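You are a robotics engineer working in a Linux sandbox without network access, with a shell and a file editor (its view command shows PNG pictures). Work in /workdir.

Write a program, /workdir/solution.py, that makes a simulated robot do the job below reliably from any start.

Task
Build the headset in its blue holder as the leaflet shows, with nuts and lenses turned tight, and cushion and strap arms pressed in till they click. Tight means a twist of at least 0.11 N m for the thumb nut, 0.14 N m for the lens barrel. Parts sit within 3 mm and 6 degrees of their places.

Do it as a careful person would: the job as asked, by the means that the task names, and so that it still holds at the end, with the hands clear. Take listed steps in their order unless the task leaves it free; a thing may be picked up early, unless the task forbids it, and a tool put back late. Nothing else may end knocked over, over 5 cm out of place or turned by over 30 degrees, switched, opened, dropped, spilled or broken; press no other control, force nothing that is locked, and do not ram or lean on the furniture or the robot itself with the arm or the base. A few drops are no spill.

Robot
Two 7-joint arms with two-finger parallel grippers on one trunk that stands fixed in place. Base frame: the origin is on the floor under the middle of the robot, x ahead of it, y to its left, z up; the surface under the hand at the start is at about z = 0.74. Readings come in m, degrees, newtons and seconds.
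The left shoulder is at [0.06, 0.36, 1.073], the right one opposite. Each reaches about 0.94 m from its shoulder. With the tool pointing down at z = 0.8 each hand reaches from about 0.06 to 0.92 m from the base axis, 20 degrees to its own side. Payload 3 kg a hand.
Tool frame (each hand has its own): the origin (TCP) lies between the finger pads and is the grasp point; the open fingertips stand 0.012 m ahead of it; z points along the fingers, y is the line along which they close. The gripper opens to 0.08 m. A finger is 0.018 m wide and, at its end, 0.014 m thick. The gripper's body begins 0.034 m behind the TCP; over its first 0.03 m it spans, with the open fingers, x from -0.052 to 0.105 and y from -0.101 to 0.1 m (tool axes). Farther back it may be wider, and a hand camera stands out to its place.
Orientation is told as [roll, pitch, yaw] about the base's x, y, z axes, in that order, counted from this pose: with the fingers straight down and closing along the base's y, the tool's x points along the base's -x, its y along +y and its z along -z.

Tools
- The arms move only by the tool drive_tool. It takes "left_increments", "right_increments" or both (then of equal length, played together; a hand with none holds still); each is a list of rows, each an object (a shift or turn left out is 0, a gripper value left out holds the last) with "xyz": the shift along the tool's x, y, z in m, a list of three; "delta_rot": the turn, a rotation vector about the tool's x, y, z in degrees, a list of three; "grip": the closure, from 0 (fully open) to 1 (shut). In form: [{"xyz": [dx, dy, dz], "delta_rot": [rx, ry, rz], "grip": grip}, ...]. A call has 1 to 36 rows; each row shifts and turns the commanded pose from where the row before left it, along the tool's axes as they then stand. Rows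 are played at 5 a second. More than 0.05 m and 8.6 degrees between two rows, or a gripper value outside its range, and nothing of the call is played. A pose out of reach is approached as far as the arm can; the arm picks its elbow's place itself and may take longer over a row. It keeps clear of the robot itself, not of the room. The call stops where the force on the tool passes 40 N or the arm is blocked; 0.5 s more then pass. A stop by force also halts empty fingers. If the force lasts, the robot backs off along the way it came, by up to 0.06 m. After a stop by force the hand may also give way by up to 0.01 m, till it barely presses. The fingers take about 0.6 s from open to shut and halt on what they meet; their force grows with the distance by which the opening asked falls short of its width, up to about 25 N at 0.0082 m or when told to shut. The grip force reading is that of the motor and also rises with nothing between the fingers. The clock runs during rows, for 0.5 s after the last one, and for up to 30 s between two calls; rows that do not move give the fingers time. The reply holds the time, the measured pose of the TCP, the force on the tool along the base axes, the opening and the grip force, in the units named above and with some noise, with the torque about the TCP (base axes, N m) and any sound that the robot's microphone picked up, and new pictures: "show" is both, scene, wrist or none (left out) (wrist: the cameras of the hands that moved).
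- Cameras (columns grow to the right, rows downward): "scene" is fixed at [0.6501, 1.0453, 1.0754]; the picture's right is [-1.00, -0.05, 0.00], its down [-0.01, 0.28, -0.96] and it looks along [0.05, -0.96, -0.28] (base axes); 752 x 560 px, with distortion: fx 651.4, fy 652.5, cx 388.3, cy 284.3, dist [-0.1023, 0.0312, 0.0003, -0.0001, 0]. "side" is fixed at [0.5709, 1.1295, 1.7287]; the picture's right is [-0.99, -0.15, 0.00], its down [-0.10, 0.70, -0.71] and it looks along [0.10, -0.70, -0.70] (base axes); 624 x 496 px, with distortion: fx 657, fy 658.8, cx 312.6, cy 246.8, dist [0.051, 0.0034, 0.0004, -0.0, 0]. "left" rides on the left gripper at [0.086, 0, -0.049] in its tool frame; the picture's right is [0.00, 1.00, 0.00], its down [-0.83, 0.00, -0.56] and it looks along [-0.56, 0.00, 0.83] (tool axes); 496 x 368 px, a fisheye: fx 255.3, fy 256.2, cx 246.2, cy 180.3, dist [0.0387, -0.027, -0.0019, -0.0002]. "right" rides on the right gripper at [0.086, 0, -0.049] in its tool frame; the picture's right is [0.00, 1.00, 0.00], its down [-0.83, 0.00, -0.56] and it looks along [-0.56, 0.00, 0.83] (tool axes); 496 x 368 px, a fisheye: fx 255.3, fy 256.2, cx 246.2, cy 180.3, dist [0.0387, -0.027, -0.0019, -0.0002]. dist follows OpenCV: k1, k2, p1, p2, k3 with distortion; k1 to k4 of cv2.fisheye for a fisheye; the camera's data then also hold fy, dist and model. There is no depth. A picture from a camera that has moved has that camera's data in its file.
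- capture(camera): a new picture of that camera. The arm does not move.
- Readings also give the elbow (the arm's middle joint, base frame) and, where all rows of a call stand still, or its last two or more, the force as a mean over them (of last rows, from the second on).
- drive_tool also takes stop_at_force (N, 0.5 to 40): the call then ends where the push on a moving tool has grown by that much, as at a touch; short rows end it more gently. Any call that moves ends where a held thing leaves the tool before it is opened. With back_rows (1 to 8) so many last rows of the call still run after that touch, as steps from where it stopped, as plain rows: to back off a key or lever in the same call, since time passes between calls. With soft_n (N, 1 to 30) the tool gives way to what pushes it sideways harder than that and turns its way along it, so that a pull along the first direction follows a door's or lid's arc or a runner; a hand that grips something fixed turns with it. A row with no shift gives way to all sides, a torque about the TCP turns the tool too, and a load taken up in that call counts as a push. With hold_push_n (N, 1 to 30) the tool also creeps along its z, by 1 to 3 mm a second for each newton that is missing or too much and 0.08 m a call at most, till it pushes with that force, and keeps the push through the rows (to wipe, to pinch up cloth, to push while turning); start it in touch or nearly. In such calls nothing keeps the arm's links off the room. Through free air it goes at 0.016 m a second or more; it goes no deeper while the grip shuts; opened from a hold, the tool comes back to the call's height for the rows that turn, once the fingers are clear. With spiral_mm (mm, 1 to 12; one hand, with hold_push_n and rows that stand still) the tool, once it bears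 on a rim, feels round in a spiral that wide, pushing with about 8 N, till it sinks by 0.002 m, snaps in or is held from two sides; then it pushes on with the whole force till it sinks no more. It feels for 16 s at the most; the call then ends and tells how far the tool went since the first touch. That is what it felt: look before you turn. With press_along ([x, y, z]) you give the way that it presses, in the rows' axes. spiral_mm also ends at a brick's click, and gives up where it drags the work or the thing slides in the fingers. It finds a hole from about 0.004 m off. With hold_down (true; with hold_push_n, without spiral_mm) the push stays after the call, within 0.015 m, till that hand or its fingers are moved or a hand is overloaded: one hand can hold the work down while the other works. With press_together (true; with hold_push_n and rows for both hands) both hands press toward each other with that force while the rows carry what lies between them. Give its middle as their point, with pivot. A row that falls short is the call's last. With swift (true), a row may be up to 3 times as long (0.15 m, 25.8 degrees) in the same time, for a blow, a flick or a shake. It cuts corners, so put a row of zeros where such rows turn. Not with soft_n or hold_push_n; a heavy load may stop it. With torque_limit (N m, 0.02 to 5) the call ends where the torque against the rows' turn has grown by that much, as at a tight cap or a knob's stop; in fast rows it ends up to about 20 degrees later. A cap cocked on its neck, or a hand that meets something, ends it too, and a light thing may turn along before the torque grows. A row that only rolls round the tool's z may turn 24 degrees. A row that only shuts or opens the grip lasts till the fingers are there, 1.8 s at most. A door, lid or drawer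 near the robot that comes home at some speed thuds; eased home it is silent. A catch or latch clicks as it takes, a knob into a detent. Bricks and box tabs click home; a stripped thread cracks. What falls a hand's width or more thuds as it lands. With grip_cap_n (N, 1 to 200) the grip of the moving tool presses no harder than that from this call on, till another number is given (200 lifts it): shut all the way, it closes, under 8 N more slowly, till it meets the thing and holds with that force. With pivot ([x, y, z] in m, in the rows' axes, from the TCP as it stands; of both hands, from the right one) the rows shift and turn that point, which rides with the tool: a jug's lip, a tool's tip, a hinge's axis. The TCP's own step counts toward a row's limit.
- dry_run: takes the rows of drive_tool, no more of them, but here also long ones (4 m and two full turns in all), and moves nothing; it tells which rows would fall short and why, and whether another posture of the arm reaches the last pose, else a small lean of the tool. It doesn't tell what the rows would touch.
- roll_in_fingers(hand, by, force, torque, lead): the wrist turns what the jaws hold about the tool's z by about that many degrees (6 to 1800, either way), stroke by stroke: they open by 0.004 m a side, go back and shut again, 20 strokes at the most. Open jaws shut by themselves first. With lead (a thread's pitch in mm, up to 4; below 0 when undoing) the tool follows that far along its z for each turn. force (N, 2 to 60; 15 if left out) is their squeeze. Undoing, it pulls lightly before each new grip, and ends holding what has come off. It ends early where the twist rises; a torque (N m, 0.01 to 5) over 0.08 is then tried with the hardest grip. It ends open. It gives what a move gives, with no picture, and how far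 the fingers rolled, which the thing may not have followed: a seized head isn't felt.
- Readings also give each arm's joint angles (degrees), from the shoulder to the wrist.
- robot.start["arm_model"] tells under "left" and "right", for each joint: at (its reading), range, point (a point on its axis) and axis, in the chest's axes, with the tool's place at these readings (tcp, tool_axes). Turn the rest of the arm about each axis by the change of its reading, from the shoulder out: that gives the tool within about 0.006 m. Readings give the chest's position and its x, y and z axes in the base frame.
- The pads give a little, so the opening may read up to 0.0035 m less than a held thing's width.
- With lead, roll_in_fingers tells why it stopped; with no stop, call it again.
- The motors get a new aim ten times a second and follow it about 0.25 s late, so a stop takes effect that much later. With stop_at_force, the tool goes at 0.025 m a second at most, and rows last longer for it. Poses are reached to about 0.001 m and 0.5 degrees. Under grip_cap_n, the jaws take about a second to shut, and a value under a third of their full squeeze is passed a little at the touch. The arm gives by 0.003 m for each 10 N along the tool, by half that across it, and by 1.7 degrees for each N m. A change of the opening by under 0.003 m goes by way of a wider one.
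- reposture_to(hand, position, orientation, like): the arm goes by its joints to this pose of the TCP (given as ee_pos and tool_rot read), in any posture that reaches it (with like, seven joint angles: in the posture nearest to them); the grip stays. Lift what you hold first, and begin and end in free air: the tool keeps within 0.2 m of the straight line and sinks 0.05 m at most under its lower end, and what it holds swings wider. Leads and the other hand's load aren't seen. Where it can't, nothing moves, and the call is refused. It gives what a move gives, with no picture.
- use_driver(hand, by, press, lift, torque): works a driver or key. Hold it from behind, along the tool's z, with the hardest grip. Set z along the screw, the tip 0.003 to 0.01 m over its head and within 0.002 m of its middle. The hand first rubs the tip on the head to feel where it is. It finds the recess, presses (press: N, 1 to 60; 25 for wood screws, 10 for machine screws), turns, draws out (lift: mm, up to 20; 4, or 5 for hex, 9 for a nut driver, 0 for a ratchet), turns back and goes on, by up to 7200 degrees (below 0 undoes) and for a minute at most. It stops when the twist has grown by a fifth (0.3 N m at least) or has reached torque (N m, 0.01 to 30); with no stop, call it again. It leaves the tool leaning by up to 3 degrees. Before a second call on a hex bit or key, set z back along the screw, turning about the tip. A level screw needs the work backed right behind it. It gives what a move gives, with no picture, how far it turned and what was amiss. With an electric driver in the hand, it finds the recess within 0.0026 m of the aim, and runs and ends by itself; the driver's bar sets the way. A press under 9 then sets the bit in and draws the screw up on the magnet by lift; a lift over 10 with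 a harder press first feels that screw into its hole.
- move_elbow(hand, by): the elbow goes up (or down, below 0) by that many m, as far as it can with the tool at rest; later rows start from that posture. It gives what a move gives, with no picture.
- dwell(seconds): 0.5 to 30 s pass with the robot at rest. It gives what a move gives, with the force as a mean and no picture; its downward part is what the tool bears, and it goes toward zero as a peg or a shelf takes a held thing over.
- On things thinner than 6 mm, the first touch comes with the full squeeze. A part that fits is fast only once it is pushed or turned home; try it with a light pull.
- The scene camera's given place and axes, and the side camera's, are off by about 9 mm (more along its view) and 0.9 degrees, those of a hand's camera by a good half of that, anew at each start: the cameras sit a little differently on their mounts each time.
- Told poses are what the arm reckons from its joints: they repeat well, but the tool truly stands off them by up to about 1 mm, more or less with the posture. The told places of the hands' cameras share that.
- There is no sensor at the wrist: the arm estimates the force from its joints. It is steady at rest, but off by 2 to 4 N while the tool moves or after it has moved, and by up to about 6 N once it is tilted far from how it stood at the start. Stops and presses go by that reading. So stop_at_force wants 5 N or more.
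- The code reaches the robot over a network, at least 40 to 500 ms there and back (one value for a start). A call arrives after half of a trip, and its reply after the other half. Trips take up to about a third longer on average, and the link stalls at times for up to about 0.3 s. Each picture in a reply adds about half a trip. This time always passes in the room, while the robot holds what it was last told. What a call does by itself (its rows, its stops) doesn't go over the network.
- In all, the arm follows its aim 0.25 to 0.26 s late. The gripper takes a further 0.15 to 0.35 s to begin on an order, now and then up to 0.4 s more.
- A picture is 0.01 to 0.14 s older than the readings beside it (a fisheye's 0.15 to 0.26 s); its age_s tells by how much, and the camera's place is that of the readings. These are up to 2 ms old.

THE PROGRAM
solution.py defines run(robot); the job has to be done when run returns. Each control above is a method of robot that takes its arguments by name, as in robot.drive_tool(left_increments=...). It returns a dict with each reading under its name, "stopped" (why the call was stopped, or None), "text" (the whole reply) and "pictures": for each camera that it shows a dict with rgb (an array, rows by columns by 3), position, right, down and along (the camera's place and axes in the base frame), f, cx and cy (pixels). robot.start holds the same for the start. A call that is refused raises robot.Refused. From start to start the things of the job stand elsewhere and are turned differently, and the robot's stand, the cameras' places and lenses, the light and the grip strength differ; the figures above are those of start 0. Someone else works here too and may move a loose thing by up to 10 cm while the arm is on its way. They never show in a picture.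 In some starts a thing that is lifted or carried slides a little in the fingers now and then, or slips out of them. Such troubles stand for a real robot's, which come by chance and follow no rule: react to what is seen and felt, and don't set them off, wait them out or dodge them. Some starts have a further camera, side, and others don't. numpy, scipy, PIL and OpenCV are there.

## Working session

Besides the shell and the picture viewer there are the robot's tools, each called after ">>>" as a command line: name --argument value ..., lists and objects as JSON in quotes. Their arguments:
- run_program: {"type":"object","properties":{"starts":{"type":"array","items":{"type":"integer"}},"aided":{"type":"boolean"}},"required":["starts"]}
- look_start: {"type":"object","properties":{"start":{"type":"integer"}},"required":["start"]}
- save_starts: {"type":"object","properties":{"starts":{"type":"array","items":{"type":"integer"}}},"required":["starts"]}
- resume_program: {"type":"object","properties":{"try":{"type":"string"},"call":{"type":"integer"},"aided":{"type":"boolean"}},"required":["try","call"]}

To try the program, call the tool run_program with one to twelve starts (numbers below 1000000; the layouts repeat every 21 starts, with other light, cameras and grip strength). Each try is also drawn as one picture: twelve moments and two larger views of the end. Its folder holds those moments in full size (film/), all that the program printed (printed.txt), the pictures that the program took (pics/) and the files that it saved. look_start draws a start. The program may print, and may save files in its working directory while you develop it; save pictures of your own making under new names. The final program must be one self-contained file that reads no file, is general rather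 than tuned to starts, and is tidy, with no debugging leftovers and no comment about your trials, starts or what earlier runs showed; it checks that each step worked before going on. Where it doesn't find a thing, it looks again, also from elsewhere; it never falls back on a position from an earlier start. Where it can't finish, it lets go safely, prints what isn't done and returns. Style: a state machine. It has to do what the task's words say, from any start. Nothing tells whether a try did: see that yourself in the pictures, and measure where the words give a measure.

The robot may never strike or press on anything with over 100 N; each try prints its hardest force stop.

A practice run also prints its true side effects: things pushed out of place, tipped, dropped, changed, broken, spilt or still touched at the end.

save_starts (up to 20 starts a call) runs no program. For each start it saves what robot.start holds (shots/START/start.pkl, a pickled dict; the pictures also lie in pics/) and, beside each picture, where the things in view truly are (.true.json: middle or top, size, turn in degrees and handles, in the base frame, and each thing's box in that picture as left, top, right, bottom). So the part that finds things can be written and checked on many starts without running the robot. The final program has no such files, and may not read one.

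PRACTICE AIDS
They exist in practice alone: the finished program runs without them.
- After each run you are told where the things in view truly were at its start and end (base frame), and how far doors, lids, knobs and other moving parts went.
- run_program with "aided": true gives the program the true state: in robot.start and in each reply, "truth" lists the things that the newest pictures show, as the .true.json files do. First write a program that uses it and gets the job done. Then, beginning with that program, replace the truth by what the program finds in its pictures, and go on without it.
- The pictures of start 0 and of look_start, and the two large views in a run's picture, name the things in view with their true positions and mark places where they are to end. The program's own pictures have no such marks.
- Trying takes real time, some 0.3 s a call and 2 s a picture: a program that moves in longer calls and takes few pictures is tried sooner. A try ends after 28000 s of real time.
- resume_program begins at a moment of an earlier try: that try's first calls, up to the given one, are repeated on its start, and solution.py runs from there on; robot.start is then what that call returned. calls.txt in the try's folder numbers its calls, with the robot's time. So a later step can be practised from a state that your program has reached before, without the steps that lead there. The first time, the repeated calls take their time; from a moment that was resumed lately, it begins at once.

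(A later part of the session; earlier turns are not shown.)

```bash
cd /workdir; cat src/00_head.py src/70_job.py
```

```text
"""Builds the headset in its holder with two arms and their hand cameras.

The parts are found and lined up by laying the edges of their models on the pictures. A state machine
(Job) takes the places in the order of the leaflet: it fetches a part, lowers it into its seat, screws
or clicks it home where that is needed, and looks whether it sits there before it goes on.

Lengths are in millimetres and angles in degrees. A pose is a 4 x 4 matrix.
"""
import collections
import contextlib
import functools
import itertools
import math

import cv2
import numpy as np
from scipy import ndimage, optimize, spatial, special
from scipy.spatial.transform import Rotation
from scipy.stats import qmc
# ---------------------------------------------------------------- the job

FOUND, LIKELY = 0.3, 0.17
MOVED = 130.0
TOUCH = 8.0
STAYED, SLID, SWUNG = (0.3, 0.3, 0.3, 0.3, 0.4, 0.3), (0.7, 0.3, 3.5, 0.5, 2.5, 0.5), (1.5, 0.3, 3.5, 0.5, 11, 0.5)
NUDGES = 1.3 * np.array([(0, 0, 0), (1, 0, 0), (-1, 0, 0), (0, -1, 0), (0, 1, 0),
                         (1, -1, 0), (-1, -1, 0), (1, 1, 0), (-1, 1, 0)])
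SEATED, ASKEW = (0.7, 0.7, 0.5, 0.3, 0.3, 0.7), (1.5, 1.5, 2.5, 2.0, 2.0, 2.0)
FACING_ROBOT = (-120, -60)
OUTLOOKS = (630, 420), (845, 350), (600, 140)


class Stuck(Exception):
    """The job can't go on."""


TROUBLES = Stuck, ValueError, cv2.error


class Job:
    """The state machine: each state is a method that returns the next state."""

    def __init__(self, robot):
        readings = dict(robot.start)
        self.arms = [Arm(robot, hand, readings) for hand in ('left', 'right')]
        self.places = leaflet_places()
        self.loose = [Part(place.kind) for place in self.places]
        self.holder_shape, self.cover_shape = holder_shape(), cover_shape()
        self.leaflet_shape, self.stand_shape, self.brink_shape = leaflet_shape(), stand_shape(), brink_shape()
        self.holder = self.stand = None
        self.views = [arm.view(readings['pictures'][arm.hand]) for arm in self.arms if arm.hand in readings['pictures']]
        self.place = self.part = self.plan = self.held = None
        self.tries = collections.Counter()

    def step(self, state):
        """Runs a state and gives the next one."""
        try:
            return state()
        except Dropped:
            return self.recover
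        except Blocked:
            return self.back_off if self.plan else self.give_up
        except TROUBLES as why:
            print(f'Giving up: {why}.')
            return self.give_up

    def count(self, what, most):
        """Counts a try at the present place, and gives up after too many."""
        self.tries[what] += 1
        if self.tries[what] > most:
            raise Stuck(f'too many tries to {what} the {self.place.name}')
        return self.tries[what]

    # What is where.

    def assembly(self, upto=None):
        """The holder with the parts fitted so far, or with those that come before a place."""
        places = self.places[:self.places.index(upto)] if upto else [p for p in self.places if p.filled]
        return [(self.holder_shape, self.holder)] + [(p.kind.shape, self.holder @ p.seat) for p in places]

    def things(self, without=None, upto=None):
        things = [(part.kind.shape, part.pose) for part in self.loose if part is not without and part.pose is not None]
        if self.stand is not None:
            things.append((self.stand_shape, self.stand))
        return things + ([(self.brink_shape, self.holder)] + self.assembly(upto) if self.holder is not None else [])

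    def note_parts(self, views, kinds, low=BENCH_LOW, high=BENCH_HIGH, least=FOUND):
        """Takes the best sightings between two corners of the bench as the places of loose parts."""
        seen = []
        for kind in kinds:
            wanted, sure = sum(part.kind is kind for part in self.loose), []
            for view in views:
                if len(sure) >= wanted:
                    break
                for merit, pose in sightings(view, kind.shape, BENCH_Z, low, high, wanted + 2):
                    seen.append((merit, kind, levelled(pose, BENCH_Z)))
                    if merit > 0.5 and all(distance(pose, other) > 14 for other in sure):
                        sure.append(pose)
        unmatched = list(self.loose)
        for merit, kind, pose in sorted(seen, key=lambda sight: -sight[0]):
            gaps = {part: 15 if part.pose is None else distance(part.pose, pose)
                    for part in unmatched if part.kind is kind}
            part = min(gaps, key=gaps.get, default=None)
            if part and gaps[part] < MOVED and merit > (least if gaps[part] <= 15 else 0.45):
                if room(apply(pose, [(0, 0, 4)]), self.things(part)) > 3:
                    part.pose = pose
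                    unmatched.remove(part)

    def sight_assembly(self, view, others):
        """Corrects the headset's pose, which has some play in the holder, by its outermost parts."""
        housing = next(index for index, place in enumerate(self.places) if place.name == 'visor housing')
        things = [(self.cover_shape, self.holder)] + self.assembly()[1:]
        fit = align(view, things[housing + 1:] or things, self.holder, (1.2, 1.2, 0.5, 0.08, 0.08, 0.5), others)
        holder = levelled(fit.change @ self.holder, BENCH_Z)
        if fit.count > 180 and fit.support > (0.3 if distance(holder, self.holder) < 1.5 else 0.42):
            self.plan = self.plan._replace(goal=holder @ inverse(self.holder) @ self.plan.goal)
            self.holder = holder

    def sight_load(self, view):
        """Corrects how the part sits in the fingers, where it may have slid."""
        shape, pose = self.part.kind.shape, view.tool @ self.held
        across = unit(np.cross(view.tool[:3, 1], UP))
        about = frame(np.stack([across, view.tool[:3, 1], np.cross(across, view.tool[:3, 1])], 1), view.tool[:3, 3])
        stayed, slid, swung = (align(view, [(shape, pose)], about, sigma, self.assembly())
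                               for sigma in (STAYED, SLID, SWUNG))
        fit = slid if slid.support > stayed.support + (0.06 if self.short_of_seat() > 1.3 else 0.12) else stayed
        fit = swung if swung.support > fit.support + 0.1 else fit
        self.held = inverse(view.tool) @ fit.change @ pose

    def sight_both(self):
        view = self.plan.arm.look()
        self.sight_load(view)
        self.sight_assembly(view, [(self.part.kind.shape, view.tool @ self.held)])

    # Getting about.

    def clear_way(self, arm, goal, opening):
        """The poses that lead over all things toward a goal. A load is kept low, so that it can't fall far."""
        start, loaded = arm.pose, self.held is not None
        things = self.things(self.part if loaded else None)
        points, radii = gripper_balls(round(opening))
        if loaded:
            load = apply(self.held, solid_points(self.part.kind.shape))
            points, radii = np.r_[points, load], np.r_[radii, np.zeros(len(load))]
        floor = BENCH_Z + (14 if distance(start, goal) < 60 else 26 if loaded else 65)

        def lowest(pose):
            there = apply(pose, points)
            least = floor - there[:, 2].min()
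            for lift in (least if loaded else max(least, 0)) + np.arange(0, 260, 6):
                if room(there + [0, 0, lift], things, radii, 10) > 9:
                    break
            return pose[2, 3] + lift

        way = arm.arc(start, goal, 3)
        heights = np.array([lowest(pose) for pose in way])
        heights[[0, -1]] = np.maximum(heights[[0, -1]], [start[2, 3], goal[2, 3]])
        heights = np.minimum(np.maximum.accumulate(heights), np.maximum.accumulate(heights[::-1])[::-1])
        return [raised(pose, z - pose[2, 3]) for pose, z in zip(way[::3], ndimage.maximum_filter1d(heights, 7)[::3])]

    def travel(self, arm, goal, opening=None, afresh=False):
        """Goes up, across and down to a pose."""
        start, way = arm.pose, self.clear_way(arm, goal, max(arm.width, opening or 0))
        rise = straight(start, way[0], 18) + way[:1] if distance(start, way[0]) > 1 else []
        stride = 45 if self.held is None else 25
        across = [pose for a, b in itertools.pairwise(way) for pose in straight(a, b, stride, 8.2)]
        sink = way[-1:] + straight(way[-1], goal, 18) if distance(way[-1], goal) > 0.1 else []
        grips = {len(rise): opening} if opening is not None and abs(opening - arm.width) > 3 else None
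        stopped = arm.follow(rise + across + (sink + [goal] if self.held is None else []), grips)
        if arm.tangled and not afresh:
            arm.untangle()
            return self.travel(arm, goal, opening, True)
        arm.settle()
        if sink and self.held is not None and not stopped:
            stopped = arm.move(goal, 5, stop_at_force=1.5 * TOUCH)
        if stopped and distance(arm.pose, goal) > 8:
            raise Blocked()

    def make_way(self, arm):
        """Sends the other arm to rest."""
        for other in self.arms:
            if other is not arm and distance(other.pose, other.rest) > 20:
                self.travel(other, other.rest)

    def look_at(self, arm, target, yaw, gap, tilts=(15, 0, -15, 30, -30)):
        """A view of a point from a side and a distance that the arm can manage, or None."""
        for farther, tilt in itertools.product((0, 60, 120), tilts):
            pose = arm.viewpoint(np.array(target, float), yaw, tilt, gap + farther)
            if strain(arm, pose, 0) < 1 and gripper_room(pose, WIDEST, self.things(), 21) > 20:
                with contextlib.suppress(Blocked):
                    self.make_way(arm)
                    self.travel(arm, pose, WIDEST)
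                    return arm.look()
                arm.rise(30)
        return None

    def outlooks(self, arm):
        """Spots from over which an arm's half of the bench can be seen."""
        middle = 0 if self.holder is None else self.holder[1, 3]
        return [np.array([x, middle + arm.side * y, BENCH_Z]) for x, y in OUTLOOKS]

    def overlook(self, arm, yaw):
        return list(filter(None, (self.look_at(arm, spot, yaw, 300) for spot in self.outlooks(arm))))

    def sight_tumbled(self, spot, reach):
        """How the part lies within a reach of a spot, by views from all round."""
        kind, others, close = self.part.kind, self.things(self.part), reach < MOVED
        arm = min(self.arms, key=lambda arm: math.dist(arm.shoulder, spot))
        gap, tilts = (110 + kind.shape.radius, (-10, 5, 20)) if close else (240, (15, 0, 30))
        clear, hindered = [], []
        for yaw in 0, 100, -100, 50, -50, 140, -140:
            if len(clear) < 3 and (view := self.look_at(arm, spot, yaw - arm.side * 45, gap, tilts)):
                (hindered if close and not view.shows(spot[None], others)[0] else clear).append(view)
        views = Views((clear + hindered)[:3] or [arm.look()])
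        seats = [self.holder @ place.seat for place in self.places if place.kind is kind]
        return tumbled_sighting(views, kind.shape, kind.spins, spot, reach, others, seats, self.part.refuted)

    def sight_closely(self):
        """Corrects how the part lies; tells how sure that is."""
        merit, self.part.pose = self.sight_tumbled(self.part.middle, 15 + 0.6 * self.part.kind.shape.radius)
        return merit

    # The states that find things.

    def find_holder(self):
        views = self.views
        for arm in self.arms + [None]:
            seen = [sight for view in views for sight in
                    sightings(view, self.holder_shape, BENCH_Z, count=1, sigma=(4, 4, 4, 0.5, 0.5, 3))]
            merit, pose = max(seen, key=lambda sight: sight.merit, default=(0, None))
            if merit > FOUND:
                self.holder = levelled(pose, BENCH_Z)
                for each in self.arms:
                    each.covers = self.assembly()
                return self.survey
            views = self.overlook(arm, 0) if arm else []
        raise Stuck('the holder was not found')

    def survey(self):
        """Learns how each camera sits from views of the holder, and finds the parts."""
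        wide, close = [], []
        for arm in self.arms[::-1]:
            outlooks, views = self.overlook(arm, 0), []
            for gaps in (220, 160), (160, 220):
                views += filter(None, (self.look_at(arm, self.holder[:3, 3], arm.side * yaw, gap)
                                       for yaw, gap in zip((0, 50, -20, -65, -185, -130), itertools.cycle(gaps))))
                if (holder := calibrate(arm, views, self.holder_shape, self.holder)) is not None:
                    break
            else:
                raise Stuck(f'the {arm.hand} camera does not show the holder well enough')
            self.holder = holder
            for view in outlooks:
                view.remount(arm.mount)
            wide, close = wide + outlooks, close + views
        self.views = []
        self.note_parts(wide + close, dict.fromkeys(part.kind for part in self.loose))
        return self.find_leaflet

    def find_leaflet(self):
        """Finds the leaflet, which the hands have to keep clear of."""
        behind = self.holder @ placed(0, 190)
        low, high = behind[:2, 3] - [100, 250], behind[:2, 3] + [120, 250]
        for arm, yaw in itertools.product(self.arms, (0, 180)):
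            view = self.look_at(arm, behind[:3, 3] + [0, 0, 50], yaw, 380, (-10, -25) if yaw == 0 else (50, 40))
            seen = sightings(view, self.leaflet_shape, BENCH_Z, low, high, 2, yaws=FACING_ROBOT) if view else []
            if seen and seen[0].merit > FOUND:
                self.stand = seen[0].pose @ LEAN
                return self.choose
        self.stand = behind @ LEAN
        return self.choose

    def search(self):
        """Looks over the whole bench for a part that the next place needs, upright and by turns in any way."""
        self.part = part = next(part for part in self.loose if part.kind is self.place.kind and part.pose is None)
        if self.count('find', 5) % 2:
            views = [view for yaw in (0, 180) for arm in self.arms for view in self.overlook(arm, yaw)]
            self.note_parts(views, [part.kind], least=LIKELY)
        else:
            spots = [spot for arm in self.arms for spot in self.outlooks(arm)] + [self.holder[:3, 3]]
            part.pose = max((self.sight_tumbled(spot, 1.3 * MOVED) for spot in spots), key=lambda seen: seen.merit).pose
        return self.choose if part.pose is None else self.examine

    def relocate(self):
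        """Looks from farther off whether the part lies upright near where it was last seen."""
        arm, part, was = self.plan.arm, self.part, self.part.pose
        spot, part.pose = was[:2, 3], None
        part.refuted.append(was)
        view = self.look_at(arm, (*spot, BENCH_Z), arm.twist(arm.pose)[0], 240) or arm.look()
        self.note_parts([view], dict.fromkeys(other.kind for other in self.loose), spot - MOVED, spot + MOVED)
        if part.pose is not None and on_bench(was) and self.count('relocate', 20) % 2:
< truncated lines 291-374 >
..., doubt), others) for doubt in (1.5, 6.0))
        fit = far if near.support < 0.6 and far.support > near.support + 0.08 else near
        pose = fit.change @ was
        colours = view.colour_match(shape, pose, others) if on_bench(was) else 0.6
        if fit.support < 0.55 and fit.support * colours < LIKELY:
            part.distrust(self.plan.grasp)
            return self.relocate
        part.pose = levelled(pose, BENCH_Z) if on_bench(was) else pose
        return self.pick if distance(was, pose) < 4 else self.choose

    def pick(self):
        """Takes the part and measures how it sits in the fingers."""
        arm, part, grasp = self.plan.arm, self.part, self.plan.grasp
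        tool = part.pose @ grasp.pose
        arm.move(drawn_back(tool, 22))
        arm.move(tool, 4, stop_at_force=TOUCH)
        if arm.pose[2, 3] < tool[2, 3] + 2:
            arm.set_opening(0)
            if -(4 if grasp.firm else 20) < arm.width - grasp.width < 2 and arm.width > 1:
                doubt = (0.8, 0.8, 0.15, 0.1, 0.1, 2) if grasp.firm else (8, 8, 0.15, 0.1, 0.1, 15)
                doubt = doubt if on_bench(part.pose) else TUMBLED
                merit, pose = sighting(arm.look(), part.kind.shape, part.pose, doubt, self.things(part))
                self.held, arm.loaded = inverse(arm.pose) @ (pose if merit > 0.12 else part.pose), True
                part.refuted.clear()
                return self.carry if self.plan.final else self.set_down
            arm.set_opening(self.plan.opening)
        part.distrust(grasp)
        arm.rise(LOOK_HEIGHT)
        return self.relocate

    def drag(self):
        """Draws a part that no hand can take to a better spot, with a light push of the shut fingertips."""
        arm, part = self.plan.arm, self.part
        tool = part.pose @ self.plan.grasp.pose
        self.make_way(arm)
        self.travel(arm, raised(tool, 15), 0)
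        arm.move(raised(tool, -20), 2, stop_at_force=TOUCH)
        way, down = (self.plan.goal - part.pose)[:3, 3], -arm.pose[2, :3]
        arm.move(shifted(arm.pose, way), 2.5, hold_push_n=TOUCH, press_along=down.tolist())
        arm.rise(LOOK_HEIGHT)
        part.pose = self.plan.goal
        return self.locate

    def let_go(self):
        """Stops pushing, so that the fingers won't sink beside the part, and opens them."""
        arm = self.plan.arm
        arm.move(raised(arm.pose, 0.2))
        self.part.pose, self.held = arm.pose @ self.held, None
        opening = max(arm.width, self.plan.grasp.width) + RELEASE_GAP
        roomy = gripper_room(raised(arm.pose, 1), opening + RELEASE_GAP, self.things(self.part)) > 1
        arm.set_opening(opening + RELEASE_GAP * roomy)

    def set_down(self):
        """Lays the part on the free spot."""
        arm, tumbled = self.plan.arm, not on_bench(self.part.pose)
        tool = self.plan.goal @ inverse(self.held)
        self.travel(arm, raised(tool, 18))
        arm.move(raised(tool, -1), 3, stop_at_force=TOUCH)
        self.let_go()
        if self.part.tipped:
            arm.move(arm.pose @ placed(z=-20))
        arm.rise(LOOK_HEIGHT)
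        if tumbled:
            self.sight_closely()
        else:
            self.part.pose = levelled(self.part.pose, BENCH_Z)
            self.part.moves += 1
        return self.choose

    def put_back(self):
        """Takes the part in the fingers to a free spot, without trying to turn it over."""
        arm, part, grasp = self.plan.arm, self.part, self.plan.grasp
        if grasp.landing is not None:
            grasp = grasp._replace(landing=resting(part.kind.shape, turn_of(part.pose)))
        hold = Hold(0.0, arm, grasp, self.plan.opening)
        plan = plan_to_spot([hold], part.kind, arm.pose[:2, 3] - [150, 0], self.things(part))
        if plan is None:
            raise Stuck(f'there is no room to lay the {part.kind.name} down')
        self.plan = plan
        return self.set_down

    def carry(self):
        """Brings the part over its seat. A big one would hide the headset, so it halts beside it for a look."""
        arm, kind = self.plan.arm, self.part.kind
        if kind.shape.radius > 50:
            self.travel(arm, shifted(self.over_seat(kind.hover + 30), -90 * self.holder[:3, 1]))
            self.sight_both()
            if self.ill_held():
                return self.put_back
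        self.travel(arm, self.over_seat(kind.hover + 8))
        return self.insert

    # The states that fit a part.

    def over_seat(self, height):
        """The tool's pose that holds the part at a height over its seat."""
        return raised(self.plan.goal @ inverse(self.held), height)

    def short_of_seat(self):
        """How far the part in the fingers stands over where it should bear."""
        return (self.plan.arm.pose @ self.held)[2, 3] - self.plan.goal[2, 3] - self.part.kind.proud

    def ill_held(self):
        """Whether the part has turned or slid in the fingers too far to be fitted."""
        arm, kind = self.plan.arm, self.part.kind
        return (tilt_of(self.held @ self.plan.grasp.pose) > (4.5 if kind.thread else 8)
                or arm.width < self.plan.grasp.width - 5
                or gripper_room(self.over_seat(kind.proud), arm.width, self.assembly()) < -1.5)

    def lower(self, tool):
        """Lowers the part until it bears; where it catches, eases it in with small circles."""
        arm, proud, before = self.plan.arm, self.part.kind.proud, math.inf
        arm.move(raised(tool, -2), 2, stop_at_force=TOUCH)
        while 1.3 < (short := self.short_of_seat()) < before - 1:
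            pressed, before = raised(tool, proud + short - 2), short
            ring = [shifted(pressed, [radius * math.cos(angle), radius * math.sin(angle), 0])
                    for radius, angle in zip(np.linspace(0.6, 2.0, 15), np.arange(15) * np.pi / 3)]
            arm.follow(ring + [pressed], stop_at_force=2.5 * TOUCH)
            tool = shifted(tool, (arm.pose - tool)[:3, 3] * [1, 1, 0])
            arm.move(raised(tool, proud + self.short_of_seat() + 0.5))
            arm.move(raised(tool, -2), 2, stop_at_force=TOUCH)

    def takes_both_studs(self, tool):
        """Lowers a part that rocks in the fingers just past the studs' tips, and looks if it stays level."""
        arm = self.plan.arm
        arm.move(raised(tool, self.part.kind.hover - 7), 1.5, stop_at_force=TOUCH)
        self.sight_load(arm.look())
        return tilt_of(arm.pose @ self.held) < 1.5 and self.short_of_seat() < self.part.kind.hover - 5

    def insert(self):
        """Lines the part up with its seat by sight and lowers it in; each new try aims a little aside."""
        arm, kind = self.plan.arm, self.part.kind
        tries = self.count('insert', 3 * len(NUDGES)) % len(NUDGES)
        arm.settle()
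        self.sight_both()
        if self.ill_held():
            return self.put_back
        tool = shifted(self.over_seat(0), NUDGES[tries - 1] @ self.holder[:3, :3].T)
        arm.move(raised(tool, kind.hover), stop_at_force=2 * TOUCH)
        arm.clicked = False
        if not kind.rocks or self.takes_both_studs(tool):
            self.lower(tool)
            self.sight_both()
            if 1.3 < self.short_of_seat() < 6:
                self.lower(self.over_seat(0))
        if self.short_of_seat() > 1.8:
            arm.move(raised(arm.pose, max(4, tool[2, 3] + kind.hover + 8 - arm.pose[2, 3])), 4)
            if tries:
                return self.insert if tries % 5 else self.carry
            self.part.distrust(self.plan.grasp)
            return self.put_back
        if kind.proud:
            return self.screw if kind.thread else self.click
        self.let_go()
        return self.inspect

    def height_on_thread(self, expected):
        """How far the part is seen to stand over its seat."""
        goal = self.plan.goal
        fit = align(self.plan.arm.look(), [(self.part.kind.shape, raised(goal, expected))], goal,
                    (0.5, 0.5, 1.5, 0.05, 0.05, 0.01), self.assembly())
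        return expected + apply(fit.change, goal[:3, 3])[2] - goal[2, 3]

    def stroke_range(self):
        """The pose where a stroke begins on the seated part, and the stroke's angle."""
        tool = raised(self.plan.goal @ self.plan.grasp.pose, 1.0)
        back, forth = free_roll(self.plan.arm, tool, self.plan.grasp.width, self.assembly())
        return tool @ placed(yaw=back), forth - back

    def screw(self):
        """Starts the part on its thread."""
        arm, thread = self.plan.arm, self.part.kind.thread
        start, angle = self.stroke_range()
        ahead = angle - arm.twist(start)[0] + arm.twist(arm.pose)[0]
        arm.move(raised(arm.pose, -0.5))
        self.part.pose, self.held, arm.loaded = self.plan.goal, None, False
        arm.drive(rolls(min(ahead, 0.7 * thread.angle)))
        return self.run_down if thread.angle > 2 * angle else self.tighten

    def run_down(self):
        """Runs the part down a long thread with light strokes of the wrist, and ends with a firm one."""
        arm, kind = self.plan.arm, self.part.kind
        loose, light = self.plan.grasp.width + RELEASE_GAP, self.plan.grasp.width - 2
        start, angle = self.stroke_range()
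        advance, height = kind.proud * angle / kind.thread.angle, kind.proud
        for _ in range(4):
            count, was = max(2, round(height / advance)), height
            for _ in range(count):
                height = max(0, height - advance)
                arm.stroke(raised(start, max(0, height - 1)), loose, angle, light)
            height = self.height_on_thread(height)
            if height < 0.4 or height > was - count * advance / 3:
                break
        arm.stroke(start, loose, angle, 0)
        return self.tighten

    def tighten(self):
        """Turns the part on until the wrist feels the twist that it needs.

        That twist swells and fades as the pads ride over the part's ribs, so each try grips at a new angle.
        """
        arm, thread, loose = self.plan.arm, self.part.kind.thread, self.plan.grasp.width + RELEASE_GAP
        start, angle = self.stroke_range()
        turn_at, spare = self.count('tighten', 16) % 4, max(0, angle - 75)
        if turn_at == 0 and thread.angle > 2 * angle:
            arm.stroke(start, loose, angle, 0)
        arm.stroke(start @ placed(yaw=np.clip(spare / 2 + 11 * (turn_at - 1), 0, spare)), loose)
        reply = arm.call('roll_in_fingers', hand=arm.hand, by=55, force=25, torque=thread.torque)
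        return self.inspect if 'rose to the torque' in reply['text'] else self.tighten

    def click(self):
        """Presses the part in with the grip until it clicks."""
        arm = self.plan.arm
        if not arm.clicked:
            resting = arm.aim
            arm.move(raised(resting, -8), 2)
            arm.move(resting, 4)
        self.let_go()
        return self.inspect if arm.clicked else self.press

    def press(self):
        """Presses on the part from above with the fingertips. If no click is heard, their height has to tell."""
        self.count('press in', 4)
        self.plan.arm.rise(40)
        self.part.pose = self.plan.goal
        ways = [(strain(arm, self.holder @ way.pose, 25) + way.cost + (arm is not self.plan.arm), arm, way)
                for arm in self.arms for way in self.place.presses]
        _, arm, way = min(ways, key=lambda option: option[0])
        tool = self.holder @ way.pose
        self.plan = self.plan._replace(arm=arm)
        self.make_way(arm)
        self.travel(arm, raised(tool, 20), way.width)
        arm.set_opening(way.width)
        arm.clicked = False
        for force in 21, 27, 33:
            arm.move(raised(tool, -14), 2, stop_at_force=force)
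            if arm.clicked:
                return self.inspect
            off = arm.pose[2, 3] - tool[2, 3]
            arm.move(raised(tool, max(off, 0) + 6))
        return self.inspect if abs(off) < 2.5 else self.locate

    def inspect(self):
        """Looks whether the part sits in its place, if need be from more sides; else it is loose again."""
        arm, part, shape = self.plan.arm, self.part, self.part.kind.shape
        arm.rise(40)
        yaw = arm.twist(arm.pose)[0]
        for turned in 0, 50, -50:
            view = turned and self.look_at(arm, self.plan.goal[:3, 3], yaw + turned, 140) or arm.look()
            self.sight_assembly(view, [(shape, self.plan.goal)])
            goal, others = self.plan.goal, self.assembly()
            seated, askew = (align(view, [(shape, goal)], goal, sigma, others) for sigma in (SEATED, ASKEW))
            points = apply(goal, solid_points(shape))
            off = (apply(askew.change, points) - points)[:, 2].max()
            if not part.kind.proud and off > 2.5 and askew.support > max(0.5, seated.support + 0.12):
                self.count('seat', 4)
                part.pose = askew.change @ goal
                return self.choose
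            colours = 1 if part.kind.proud else view.colour_match(shape, goal, others, fitted=True)
            if seated.support > 0.65 or seated.support * colours > LIKELY:
                self.place.filled = True
                self.loose.remove(part)
                return self.choose
        return self.locate

    # The states after a mishap, and the last ones.

    def recover(self):
        """Goes on after the part has slipped out of the fingers."""
        print(f'The {self.part.kind.name} slipped out of the fingers; looking for it.')
        arm = self.plan.arm
        self.part.pose, self.held = arm.pose @ self.held, None
        self.part.pose = raised(self.part.pose, BENCH_Z + 15 - self.part.middle[2])
        arm.rise(30)
        return self.locate

    def back_off(self):
        """Goes on after an arm was stopped on its way."""
        self.count('reach', 6)
        for arm in self.arms:
            if distance(arm.pose, arm.rest) > 20:
                arm.rise(40)
        if self.part in self.loose:
            self.part.distrust(self.plan.grasp)
        return self.choose if self.held is None else self.put_back

    def give_up(self):
        """Lays down what a hand holds, and opens the fingers."""
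        with contextlib.suppress(Blocked, Dropped, *TROUBLES):
            if self.held is not None:
                self.put_back()
                self.set_down()
            elif self.plan:
                self.plan.arm.set_opening(self.plan.opening)
        return self.finish

    def finish(self):
        """Takes the hands clear and tells what isn't done."""
        for arm in self.arms:
            with contextlib.suppress(Blocked, Dropped, *TROUBLES):
                self.travel(arm, arm.rest)
        missing = [place.name for place in self.places if not place.filled]
        print('Not fitted: ' + ', '.join(missing) + '.' if missing else 'The headset is built.')


def run(robot):
    job = Job(robot)
    state = job.find_holder
    while state:
        state = job.step(state)
```

```bash
cd /workdir; sed -n 262,362p src/70_job.py
```

```text
        return self.choose if part.pose is None else self.examine

    def relocate(self):
        """Looks from farther off whether the part lies upright near where it was last seen."""
        arm, part, was = self.plan.arm, self.part, self.part.pose
        spot, part.pose = was[:2, 3], None
        part.refuted.append(was)
        view = self.look_at(arm, (*spot, BENCH_Z), arm.twist(arm.pose)[0], 240) or arm.look()
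        self.note_parts([view], dict.fromkeys(other.kind for other in self.loose), spot - MOVED, spot + MOVED)
        if part.pose is not None and on_bench(was) and self.count('relocate', 20) % 2:
            return self.choose
        part.pose = was if part.pose is None else part.pose
        return self.locate

    def locate(self):
        """Looks from all round where the part has come to lie."""
        self.part.pose = self.sight_tumbled(self.part.middle, MOVED).pose
        return self.examine

    def examine(self):
        """Looks whether the part is really there. The longer it has been sought, the less sure the sight has to be.

        One that has fallen into its seat may have clicked there, and would lift the headset if it were taken again.
        """
        part, seat = self.part, self.holder @ self.place.seat
        if self.sight_closely() < 0.21 - 0.012 * self.tries['find']:
            part.pose = None
        elif (self.place.presses and part.kind is self.place.kind and not self.tries['press in']
              and math.dist(part.middle, apply(seat, part.kind.shape.middle)) < 6):
            self.plan = self.plan._replace(goal=seat)
            return self.press
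        return self.choose

    # The states that move a part.

    def choose(self):
        """Settles which part moves next, and how."""
        place = next((place for place in self.places if not place.filled), None)
        if place is None:
            return self.finish
        if place is not self.place:
            self.place, self.tries = place, collections.Counter()
        self.count('fetch', 24)
        if any(self.plan_ahead(part) for part in self.loose):
            return self.approach
        parts = [part for part in self.loose if part.kind is place.kind]
        if any(part.pose is None for part in parts):
            return self.search
        parts = [part for part in parts if not on_bench(part.pose)] or parts
        plans = [(plan_move(self.arms, part, self.holder @ place.seat, self.things(part)), part) for part in parts]
        plans = [(plan, part) for plan, part in plans if plan]
        if plans:
            self.plan, self.part = min(plans, key=lambda option: option[0].cost + 2 * (not option[0].final))
            return self.approach
        self.part = parts[self.count('take', 6) % len(parts)]
        return self.make_room

    def make_room(self):
        """Frees a part that no hand can take: moves a loose neighbour away, or else draws it into the open."""
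        hemmed = self.part
        points = apply(hemmed.pose, solid_points(hemmed.kind.shape))
        for part in self.loose:
            if part is not hemmed and part.pose is not None and room(points, [(part.kind.shape, part.pose)]) < 20:
                things = self.things(part)
                if plan := plan_to_spot(pick_holds(self.arms, part, things), part.kind, part.pose[:2, 3], things,
                                        suits=lambda goal: distance(goal, hemmed.pose) > 110 + part.kind.shape.radius):
                    self.plan, self.part = plan, part
                    return self.approach
        if plan := drag_plan(self.arms, hemmed, self.things(hemmed)):
            self.plan = plan
            return self.drag
        return self.locate

    def plan_ahead(self, part):
        """Plans to move a part away now if the growing headset would keep the hands from it."""
        if part.pose is None or part.kind is self.place.kind or distance(part.pose, self.holder) > 230:
            return False
        place = [place for place in self.places if place.kind is part.kind][-1]
        if within_grasp(self.arms, part, part.pose, self.assembly(place)):
            return False
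        things = self.things(part)
        holds = pick_holds(self.arms, part, things)
        plan = staged_plan(self.arms, holds, part, self.holder @ place.seat, things, self.things(part, place))
        if plan:
            self.plan, self.part = plan, part
        return plan is not None

    def approach(self):
        """Brings the open hand over the part and looks whether it still lies there."""
        arm, part = self.plan.arm, self.part
        self.make_way(arm)
        self.travel(arm, drawn_back(part.pose @ self.plan.grasp.pose, LOOK_HEIGHT), self.plan.opening)
        view, shape, was, others = arm.look(), part.kind.shape, part.pose, self.things(part)
        near, far = (align(view, [(shape, was)], was, lying(shape, was, doubt), others) for doubt in (1.5, 6.0))
        fit = far if near.support < 0.6 and far.support > near.support + 0.08 else near
        pose = fit.change @ was
        colours = view.colour_match(shape, pose, others) if on_bench(was) else 0.6
        if fit.support < 0.55 and fit.support * colours < LIKELY:
            part.distrust(self.plan.grasp)
            return self.relocate
        part.pose = levelled(pose, BENCH_Z) if on_bench(was) else pose
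```

```bash
cd /workdir; cat src/60_planning.py; cat dev/try.sh
```

```text
# ---------------------------------------------------------------- planning

BACK_OF_BENCH = 1050.0
LOOK_HEIGHT = 45.0
RELEASE_GAP = 5.0

# An arm with a grasp, how wide its fingers come, and what speaks against it.
Hold = collections.namedtuple('Hold', 'cost arm grasp opening')
# A hold that takes a part to a goal, which is its seat or a free spot on the way there.
Plan = collections.namedtuple('Plan', 'cost arm grasp opening goal final')


def box_points(low, high, spacing):
    """Points on the surface of a box."""
    axes = [np.linspace(a, b, max(2, math.ceil((b - a) / spacing) + 1)) for a, b in zip(low, high)]
    points = np.stack(np.meshgrid(*axes), -1).reshape(-1, 3)
    return points[np.any((points == low) | (points == high), 1)]


@functools.cache
def gripper_balls(opening):
    """The gripper and wrist as small balls in the tool's frame: their middles and radii."""
    boxes = gripper_boxes(opening)
    fingers = np.concatenate([box_points(low, high, 4.6) for low, high in boxes[:8]])
    body = np.concatenate([box_points(low, high, 12) for low, high in boxes[8:]])
    wrist = box_points(np.array([-45, -45, -200]), np.array([45, 45, -110]), 30)
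    radii = np.repeat([0.0, 5.0, 15.0], [len(fingers), len(body), len(wrist)])
    return np.concatenate([fingers, body, wrist]), radii


def gripper_room(tool, opening, things, enough=4.0):
    """The least distance from the gripper to the things, the bench and what stands at its back."""
    points, radii = gripper_balls(round(opening))
    points = apply(tool, points)
    free = np.minimum(points[:, 2] - BENCH_Z + 0.5, BACK_OF_BENCH - points[:, 0]) - radii
    return room(points, things, radii, min(enough, float(free.min())))


def drawn_back(tool, by):
    """A tool's pose on its way to a grasp: as far upward as is square to the line along which it closes."""
    return shifted(tool, by * unit(np.cross(tool[:3, 1], np.cross(UP, tool[:3, 1]))))


def strain(arm, tool, rise):
    """What it costs an arm to work between a pose and some way over it; infinite if it can't."""
    reach = min(arm.spare_reach(tool), arm.spare_reach(raised(tool, rise)))
    if reach < 2 or tool[2, 2] > -0.45 or (twist := arm.spare_twist(tool)) < 10 or (bend := arm.spare_bend(tool)) < 5:
        return math.inf
    return max(0, 35 - reach) ** 2 / 300 + max(0, 30 - twist) / 10 + max(0, 20 - bend) / 5


def pick_hold(arm, shape, grasp, pose, things):
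    """How an arm would take a loose part with a grasp, or None."""
    tool, holds = pose @ grasp.pose, []
    cost = strain(arm, tool, LOOK_HEIGHT + 25)
    for gap, extra in ((14, 0.0), (9, 0.5), (5, 1.5)) if cost < math.inf else ():
        opening = min(WIDEST, grasp.width + gap)
        free = gripper_room(tool, opening, things)
        if free >= 0.7 and gripper_room(tool, opening, [(shape, pose)]) >= 0.5:
            holds.append(Hold(cost + extra + 0.4 * (4 - free) + 1.5 * max(0, 1.8 - free), arm, grasp, opening))
            if free > 3:
                break
    return min(holds, key=lambda hold: hold.cost, default=None)


def pick_holds(arms, part, things):
    """All ways to take a part, the best first."""
    holds = (pick_hold(arm, part.kind.shape, grasp, part.pose, things) for arm in arms for grasp in part.fit_grasps())
    return sorted(filter(None, holds), key=lambda hold: hold.cost + hold.grasp.cost)


def drop_cost(arm, kind, grasp, goal, things, final, limit=math.inf):
    """What it costs an arm to bring a part to a goal with a grasp and let go; infinite from a limit on."""
    if final and not grasp.firm:
        return math.inf
    tool, screwing = goal @ grasp.pose, final and kind.thread
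    cost = strain(arm, tool, kind.hover + 25)
    if screwing and cost < limit:
        cost = 2 * cost + max(0, 80 - arm.spare_twist(tool)) / 10
    if cost >= limit or screwing and any(
            gripper_room(tool @ placed(yaw=yaw), 1.55 * grasp.width, things) <= 1 for yaw in (0, 25, 50)):
        return math.inf
    free = min(gripper_room(tool, grasp.width + gap, things) for gap in (0, RELEASE_GAP))
    cost += max(0, 3 - free) * 0.6
    return cost if cost < limit and free >= 0.7 else math.inf


def free_roll(arm, tool, width, things):
    """The angles between which an upright tool can roll about a round part and open from it."""
    limits = []
    for way in -5, 5:
        angle = 0
        while abs(angle) < 280:
            pose = tool @ placed(yaw=angle + way)
            if arm.spare_twist(pose) < 28 or min(gripper_room(pose, width * k, things) for k in (1.0, 1.55)) < 1.0:
                break
            angle += way
        limits.append(angle)
    return limits


def equivalents(shape, pose, step=15):
    """The poses in which a part looks the same."""
    return [pose @ placed(yaw=yaw) for yaw in range(0, 360, shape.period or step)]


def direct_plan(holds, kind, seat, things):
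    """The best way straight to the seat, or None."""
    best, limit, hopeless = None, math.inf, set()
    for hold in holds:
        cost = hold.cost + hold.grasp.cost
        if cost < limit and hold.grasp.firm and hold.arm not in hopeless:
            for goal in equivalents(kind.shape, seat):
                total = cost + drop_cost(hold.arm, kind, hold.grasp, goal, things, True, limit - cost)
                if total < limit:
                    best, limit = Plan(total, hold.arm, hold.grasp, hold.opening, goal, True), total
            if not kind.shape.period:
                hopeless.add(hold.arm)
    return best


def free_spots(shape, near, things):
    """Poses on the bench where a part could lie, the nearest to a point first, with how cramped they are."""
    spots = plane_points(BENCH_LOW + 60, BENCH_HIGH - [200, 60], 20, BENCH_Z).reshape(-1, 3)
    for spot in spots[np.argsort(np.linalg.norm(spots[:, :2] - near, axis=1))]:
        if room(spot[None] + [0, 0, 2], things) >= 32:
            for yaw in range(0, 360, 30) if shape.period else (0,):
                pose = placed(*spot, yaw)
                if (free := room(apply(pose, solid_points(shape)), things)) >= 22:
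                    yield pose, (Shape.BORDER - free) / 15


def plan_to_spot(holds, kind, near, things, onward=lambda spot, limit: 0.0, suits=lambda goal: True):
    """The best way to a free spot that suits, counting what the way onward from there costs; or None."""
    best, limit, workable = None, math.inf, 0
    for spot, cramped in itertools.islice(free_spots(kind.shape, near, things), 500 if holds else 0):
        later = cramped + onward(spot, limit - cramped - holds[0].cost)
        for hold, goal in itertools.product(holds[:12], equivalents(kind.shape, spot, 60)):
            cost = later + hold.cost + hold.grasp.cost / 2
            goal = goal if hold.grasp.landing is None else goal @ hold.grasp.landing
            if cost < limit:
                cost += drop_cost(hold.arm, kind, hold.grasp, goal, things, False, limit - cost)
                if cost < limit and suits(goal):
                    best, limit = Plan(cost, hold.arm, hold.grasp, hold.opening, goal, False), cost
        workable += best is not None
        if workable >= 60:
            break
    return best


def staged_plan(arms, holds, part, seat, things, later):
    """The best first leg of a way to the seat over a free spot of the bench, or None.

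    later are the things as they will be when the part's turn comes.
    """
    kind, endings = part.kind, []
    for arm, grasp in itertools.product(arms, part.grasps if holds else ()):
        goals = equivalents(kind.shape, seat, 360)
        cost = grasp.cost + min(drop_cost(arm, kind, grasp, goal, later, True) for goal in goals)
        if cost < math.inf:
            endings.append((cost, arm, grasp))
    endings = sorted(endings, key=lambda ending: ending[0])[:10]

    def onward(spot, limit):
        least = math.inf
        for cost, arm, grasp in endings:
            if cost < min(least, limit) and (hold := pick_hold(arm, kind.shape, grasp, spot, later)):
                least = min(least, cost + hold.cost)
        return least

    near = (part.pose[:2, 3] + seat[:2, 3]) / 2 - [80, 0]
    return plan_to_spot(holds, kind, near, things, onward) if endings else None


def righting_plan(arms, holds, part, things):
    """The best way to lay a tipped part down so that it stands, or can be turned on from there; or None."""
    shape = part.kind.shape

    def suits(goal):
        tilt = 90 * round(tilt_of(goal) / 90 - 0.4)
        axes = turn(unit(np.cross(UP, goal[:3, 2])) * (tilt - tilt_of(goal))) @ goal[:3, :3]
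        pose = placed(*apply(goal, shape.middle)[:2], BENCH_Z) @ resting(shape, turn_of(axes))
        turns = (grasp for grasp in part.grasps if grasp.landing is not None and tilt_of(grasp.landing) < tilt - 15)
        holds = (pick_hold(arm, shape, grasp, pose, things) for grasp in turns for arm in arms
                 if abs(pose[2] @ grasp.pose[:, 1]) < 0.15)
        return not tilt or any(hold and hold.cost < 3 for hold in holds)

    return plan_to_spot(holds, part.kind, part.pose[:2, 3] - [100, 0], things, suits=suits)


def plan_move(arms, part, seat, things):
    """How to move a loose part toward its seat, or None if no hand can. One that has tumbled is laid down first."""
    holds = pick_holds(arms, part, things)
    if part.tipped:
        return righting_plan(arms, holds, part, things)
    direct = direct_plan(holds, part.kind, seat, things)
    cost = direct.cost if direct and on_bench(part.pose) else math.inf
    if cost < 3.5 + 4 * part.moves:
        return direct
    staged = staged_plan(arms, holds, part, seat, things, things)
    return staged if staged and staged.cost + 2 < cost else direct


def within_grasp(arms, part, pose, things):
    """Whether some hand could take a part without strain if it lay at a pose."""
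    holds = (pick_hold(arm, part.kind.shape, grasp, pose, things) for grasp in part.fit_grasps() for arm in arms)
    return any(hold and hold.cost + max(0, hold.grasp.cost - 2.5) < 3 for hold in holds)


def drag_ways(arms, part, things):
    """The shifts by which a part could be drawn along the bench, each with its cost, the best first."""
    points, ways = apply(raised(part.pose, 3), solid_points(part.kind.shape)), []
    for x, y in np.concatenate([circle(0, 0, length, 16) for length in (25, 45, 70)]):
        way = np.array([x, y, 0])
        free = [room(points + share * way, things) for share in np.linspace(0, 1, 8)]
        if min(free) > min(free[0], 2) - 1:
            useless = not within_grasp(arms, part, shifted(part.pose, way), things)
            inward = max(arm.spare_reach(frame(DOWN, part.middle + way)) for arm in arms)
            ways.append((math.hypot(x, y) / 30 - free[-1] / 5 + 5 * useless + max(0, -inward) / 15, way))
    return sorted(ways, key=lambda option: option[0])


def drag_plan(arms, part, things):
    """How to set the shut fingertips on a part and draw it into the open or into reach, or None."""
    points, ways = apply(part.pose, solid_points(part.kind.shape)), drag_ways(arms, part, things)
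    best, limit = None, math.inf
    for arm, share in itertools.product(arms, (0, 0.5, 1)):
        out = (points[np.argmin(np.linalg.norm(points - arm.shoulder, axis=1))] - part.middle)[:2]
        top = placed(*part.middle[:2] + share * (out - 8 * unit(out)), points[:, 2].max())
        for touch in pinches(MIDDLE, ALL_ROUND, 0, (0,), (0, 20, 40, 50, 58), 0, 2 * share):
            start = top @ touch.pose
            for cost, way in ways[:12] if strain(arm, start, LOOK_HEIGHT) < math.inf else ():
                tools = [shifted(start, gone * way) for gone in (0, 0.5, 1)]
                cost += touch.cost + max(strain(arm, tool, LOOK_HEIGHT) for tool in tools)
                if cost < limit and all(gripper_room(tool, 0, things) > 2 for tool in tools):
                    grasp = touch._replace(pose=inverse(part.pose) @ start)
                    best, limit = Plan(cost, arm, grasp, 0, shifted(part.pose, way), False), cost
    return best
#!/bin/bash
# try.sh 'resume' 'until expr' [patch module]
cd /workdir; dev/build.sh
cat > solution.py <<P
import sys; sys.path.insert(0,'/workdir/dev')
import harness
${3:+import $3}
def run(robot): harness.main(robot,resume=${1:-None},until=lambda job,state:${2:-False},patch=${3:+$3.patch or }None)
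P
```

View /workdir/runs/070_start123/film.png

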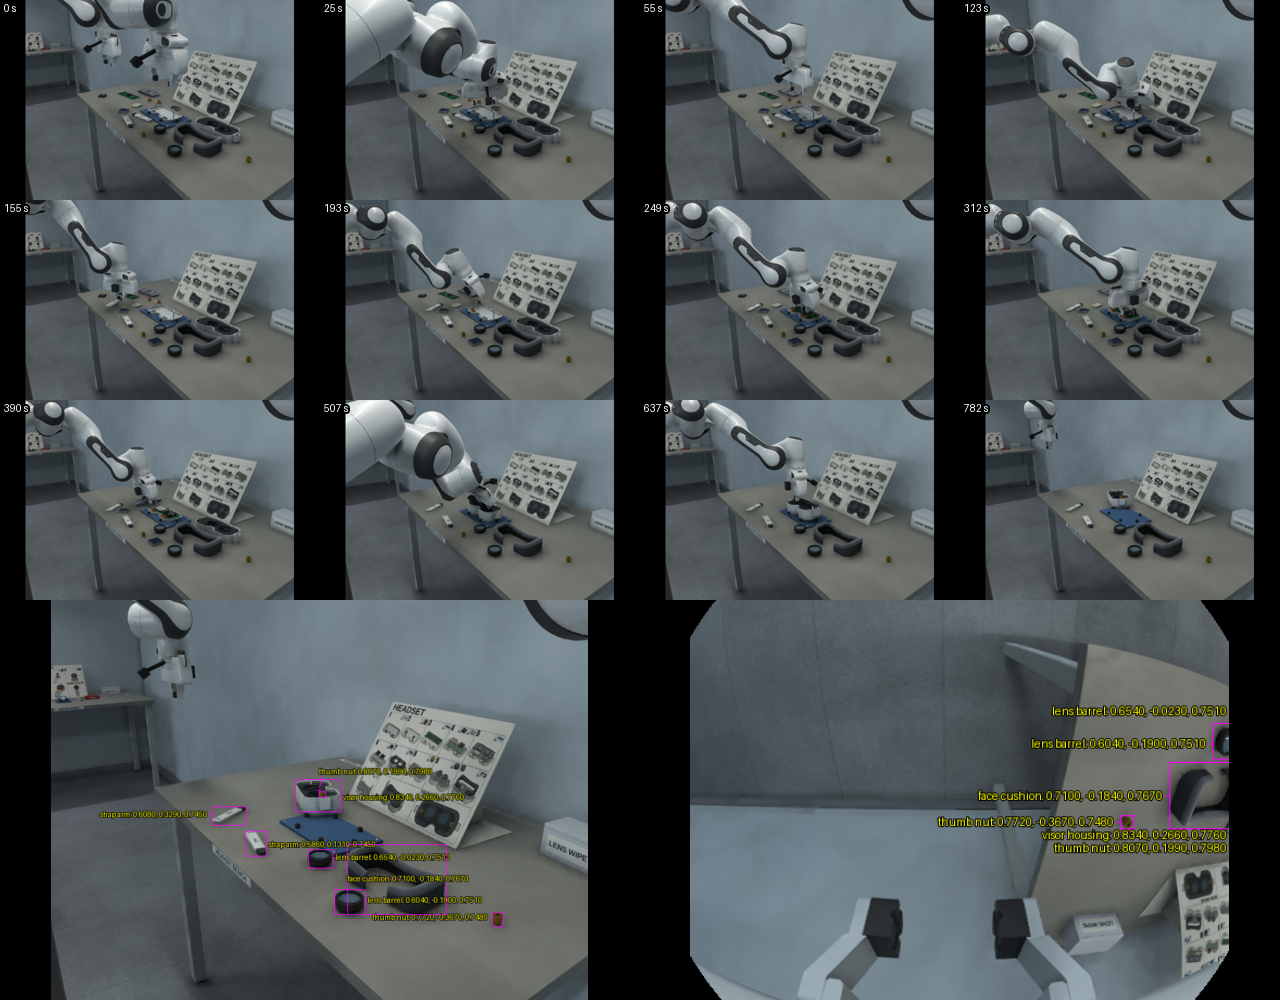

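```bash
cd /workdir; sed -n 215,312p runs/070_start123/calls.txt | cut -c1-260; ls runs/070_start123/pics | tail -30; ls runs/070_start123/film
```

```text
215 463.3 s drive_tool
216 463.7 s capture
217 465.2 s drive_tool
218 466.6 s drive_tool
219 468.3 s drive_tool
220 468.6 s capture
221 474.5 s drive_tool
222 481.9 s drive_tool
223 482.2 s capture
224 483.9 s drive_tool
225 486.2 s drive_tool
226 487.6 s drive_tool
227 487.9 s capture
228 493.9 s drive_tool
229 494.2 s capture
230 496.9 s drive_tool
231 498.2 s drive_tool
232 498.5 s capture
233 500.2 s drive_tool
234 504.0 s drive_tool
235 504.3 s capture
236 505.9 s drive_tool
237 507.3 s drive_tool
238 509.0 s drive_tool
239 509.3 s capture
240 517.6 s drive_tool
241 523.5 s drive_tool
242 523.9 s capture
243 525.5 s drive_tool
244 527.7 s drive_tool
245 529.3 s drive_tool
246 529.6 s capture
247 534.6 s drive_tool
248 535.8 s drive_tool
249 536.1 s capture
250 537.6 s drive_tool
251 540.3 s drive_tool
252 540.6 s capture
253 542.2 s drive_tool
254 544.1 s drive_tool
255 552.5 s drive_tool
256 560.5 s drive_tool
257 568.6 s drive_tool
258 576.9 s drive_tool
259 584.9 s drive_tool
260 593.6 s drive_tool
261 601.9 s drive_tool
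262 610.4 s drive_tool
263 610.7 s capture
264 619.3 s drive_tool
265 627.8 s drive_tool
266 628.2 s capture
267 636.8 s drive_tool
268 645.4 s drive_tool
269 645.7 s capture
270 654.8 s drive_tool
271 659.2 s drive_tool
272 661.1 s roll_in_fingers
273 663.2 s drive_tool
274 665.6 s roll_in_fingers
275 667.9 s drive_tool
276 671.1 s roll_in_fingers
277 677.9 s drive_tool
278 681.3 s drive_tool
279 685.1 s roll_in_fingers
280 687.2 s drive_tool
281 690.7 s roll_in_fingers
282 692.8 s drive_tool
283 696.0 s roll_in_fingers
284 698.1 s drive_tool
285 701.1 s roll_in_fingers
286 708.2 s drive_tool
287 711.6 s drive_tool
288 714.5 s roll_in_fingers
289 716.4 s drive_tool
290 719.6 s roll_in_fingers
291 721.7 s drive_tool
292 724.6 s roll_in_fingers
293 726.8 s drive_tool
294 730.3 s roll_in_fingers
295 737.3 s drive_tool
296 740.7 s drive_tool
297 743.9 s roll_in_fingers
298 745.8 s drive_tool
299 749.3 s roll_in_fingers
300 751.4 s drive_tool
301 754.6 s roll_in_fingers
302 756.8 s drive_tool
303 760.0 s roll_in_fingers
304 766.7 s drive_tool
305 770.1 s drive_tool
306 773.3 s roll_in_fingers
307 775.0 s drive_tool
308 780.0 s drive_tool
309 781.5 s drive_tool
252_left.json
252_left.png
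256_left.json
256_left.png
260_right.json
260_right.png
264_right.json
264_right.png
266_right.json
266_right.png
269_right.json
269_right.png
272_right.json
272_right.png
277_right.json
277_right.png
280_left.json
280_left.png
284_left.json
284_left.png
288_left.json
288_left.png
291_left.json
291_left.png
304_left.json
304_left.png
307_left.json
307_left.png
311_left.json
311_left.png
00_0s.png
01_25s.png
02_55s.png
03_123s.png
04_155s.png
05_193s.png
06_249s.png
07_312s.png
08_390s.png
09_507s.png
10_637s.png
11_782s.png
```

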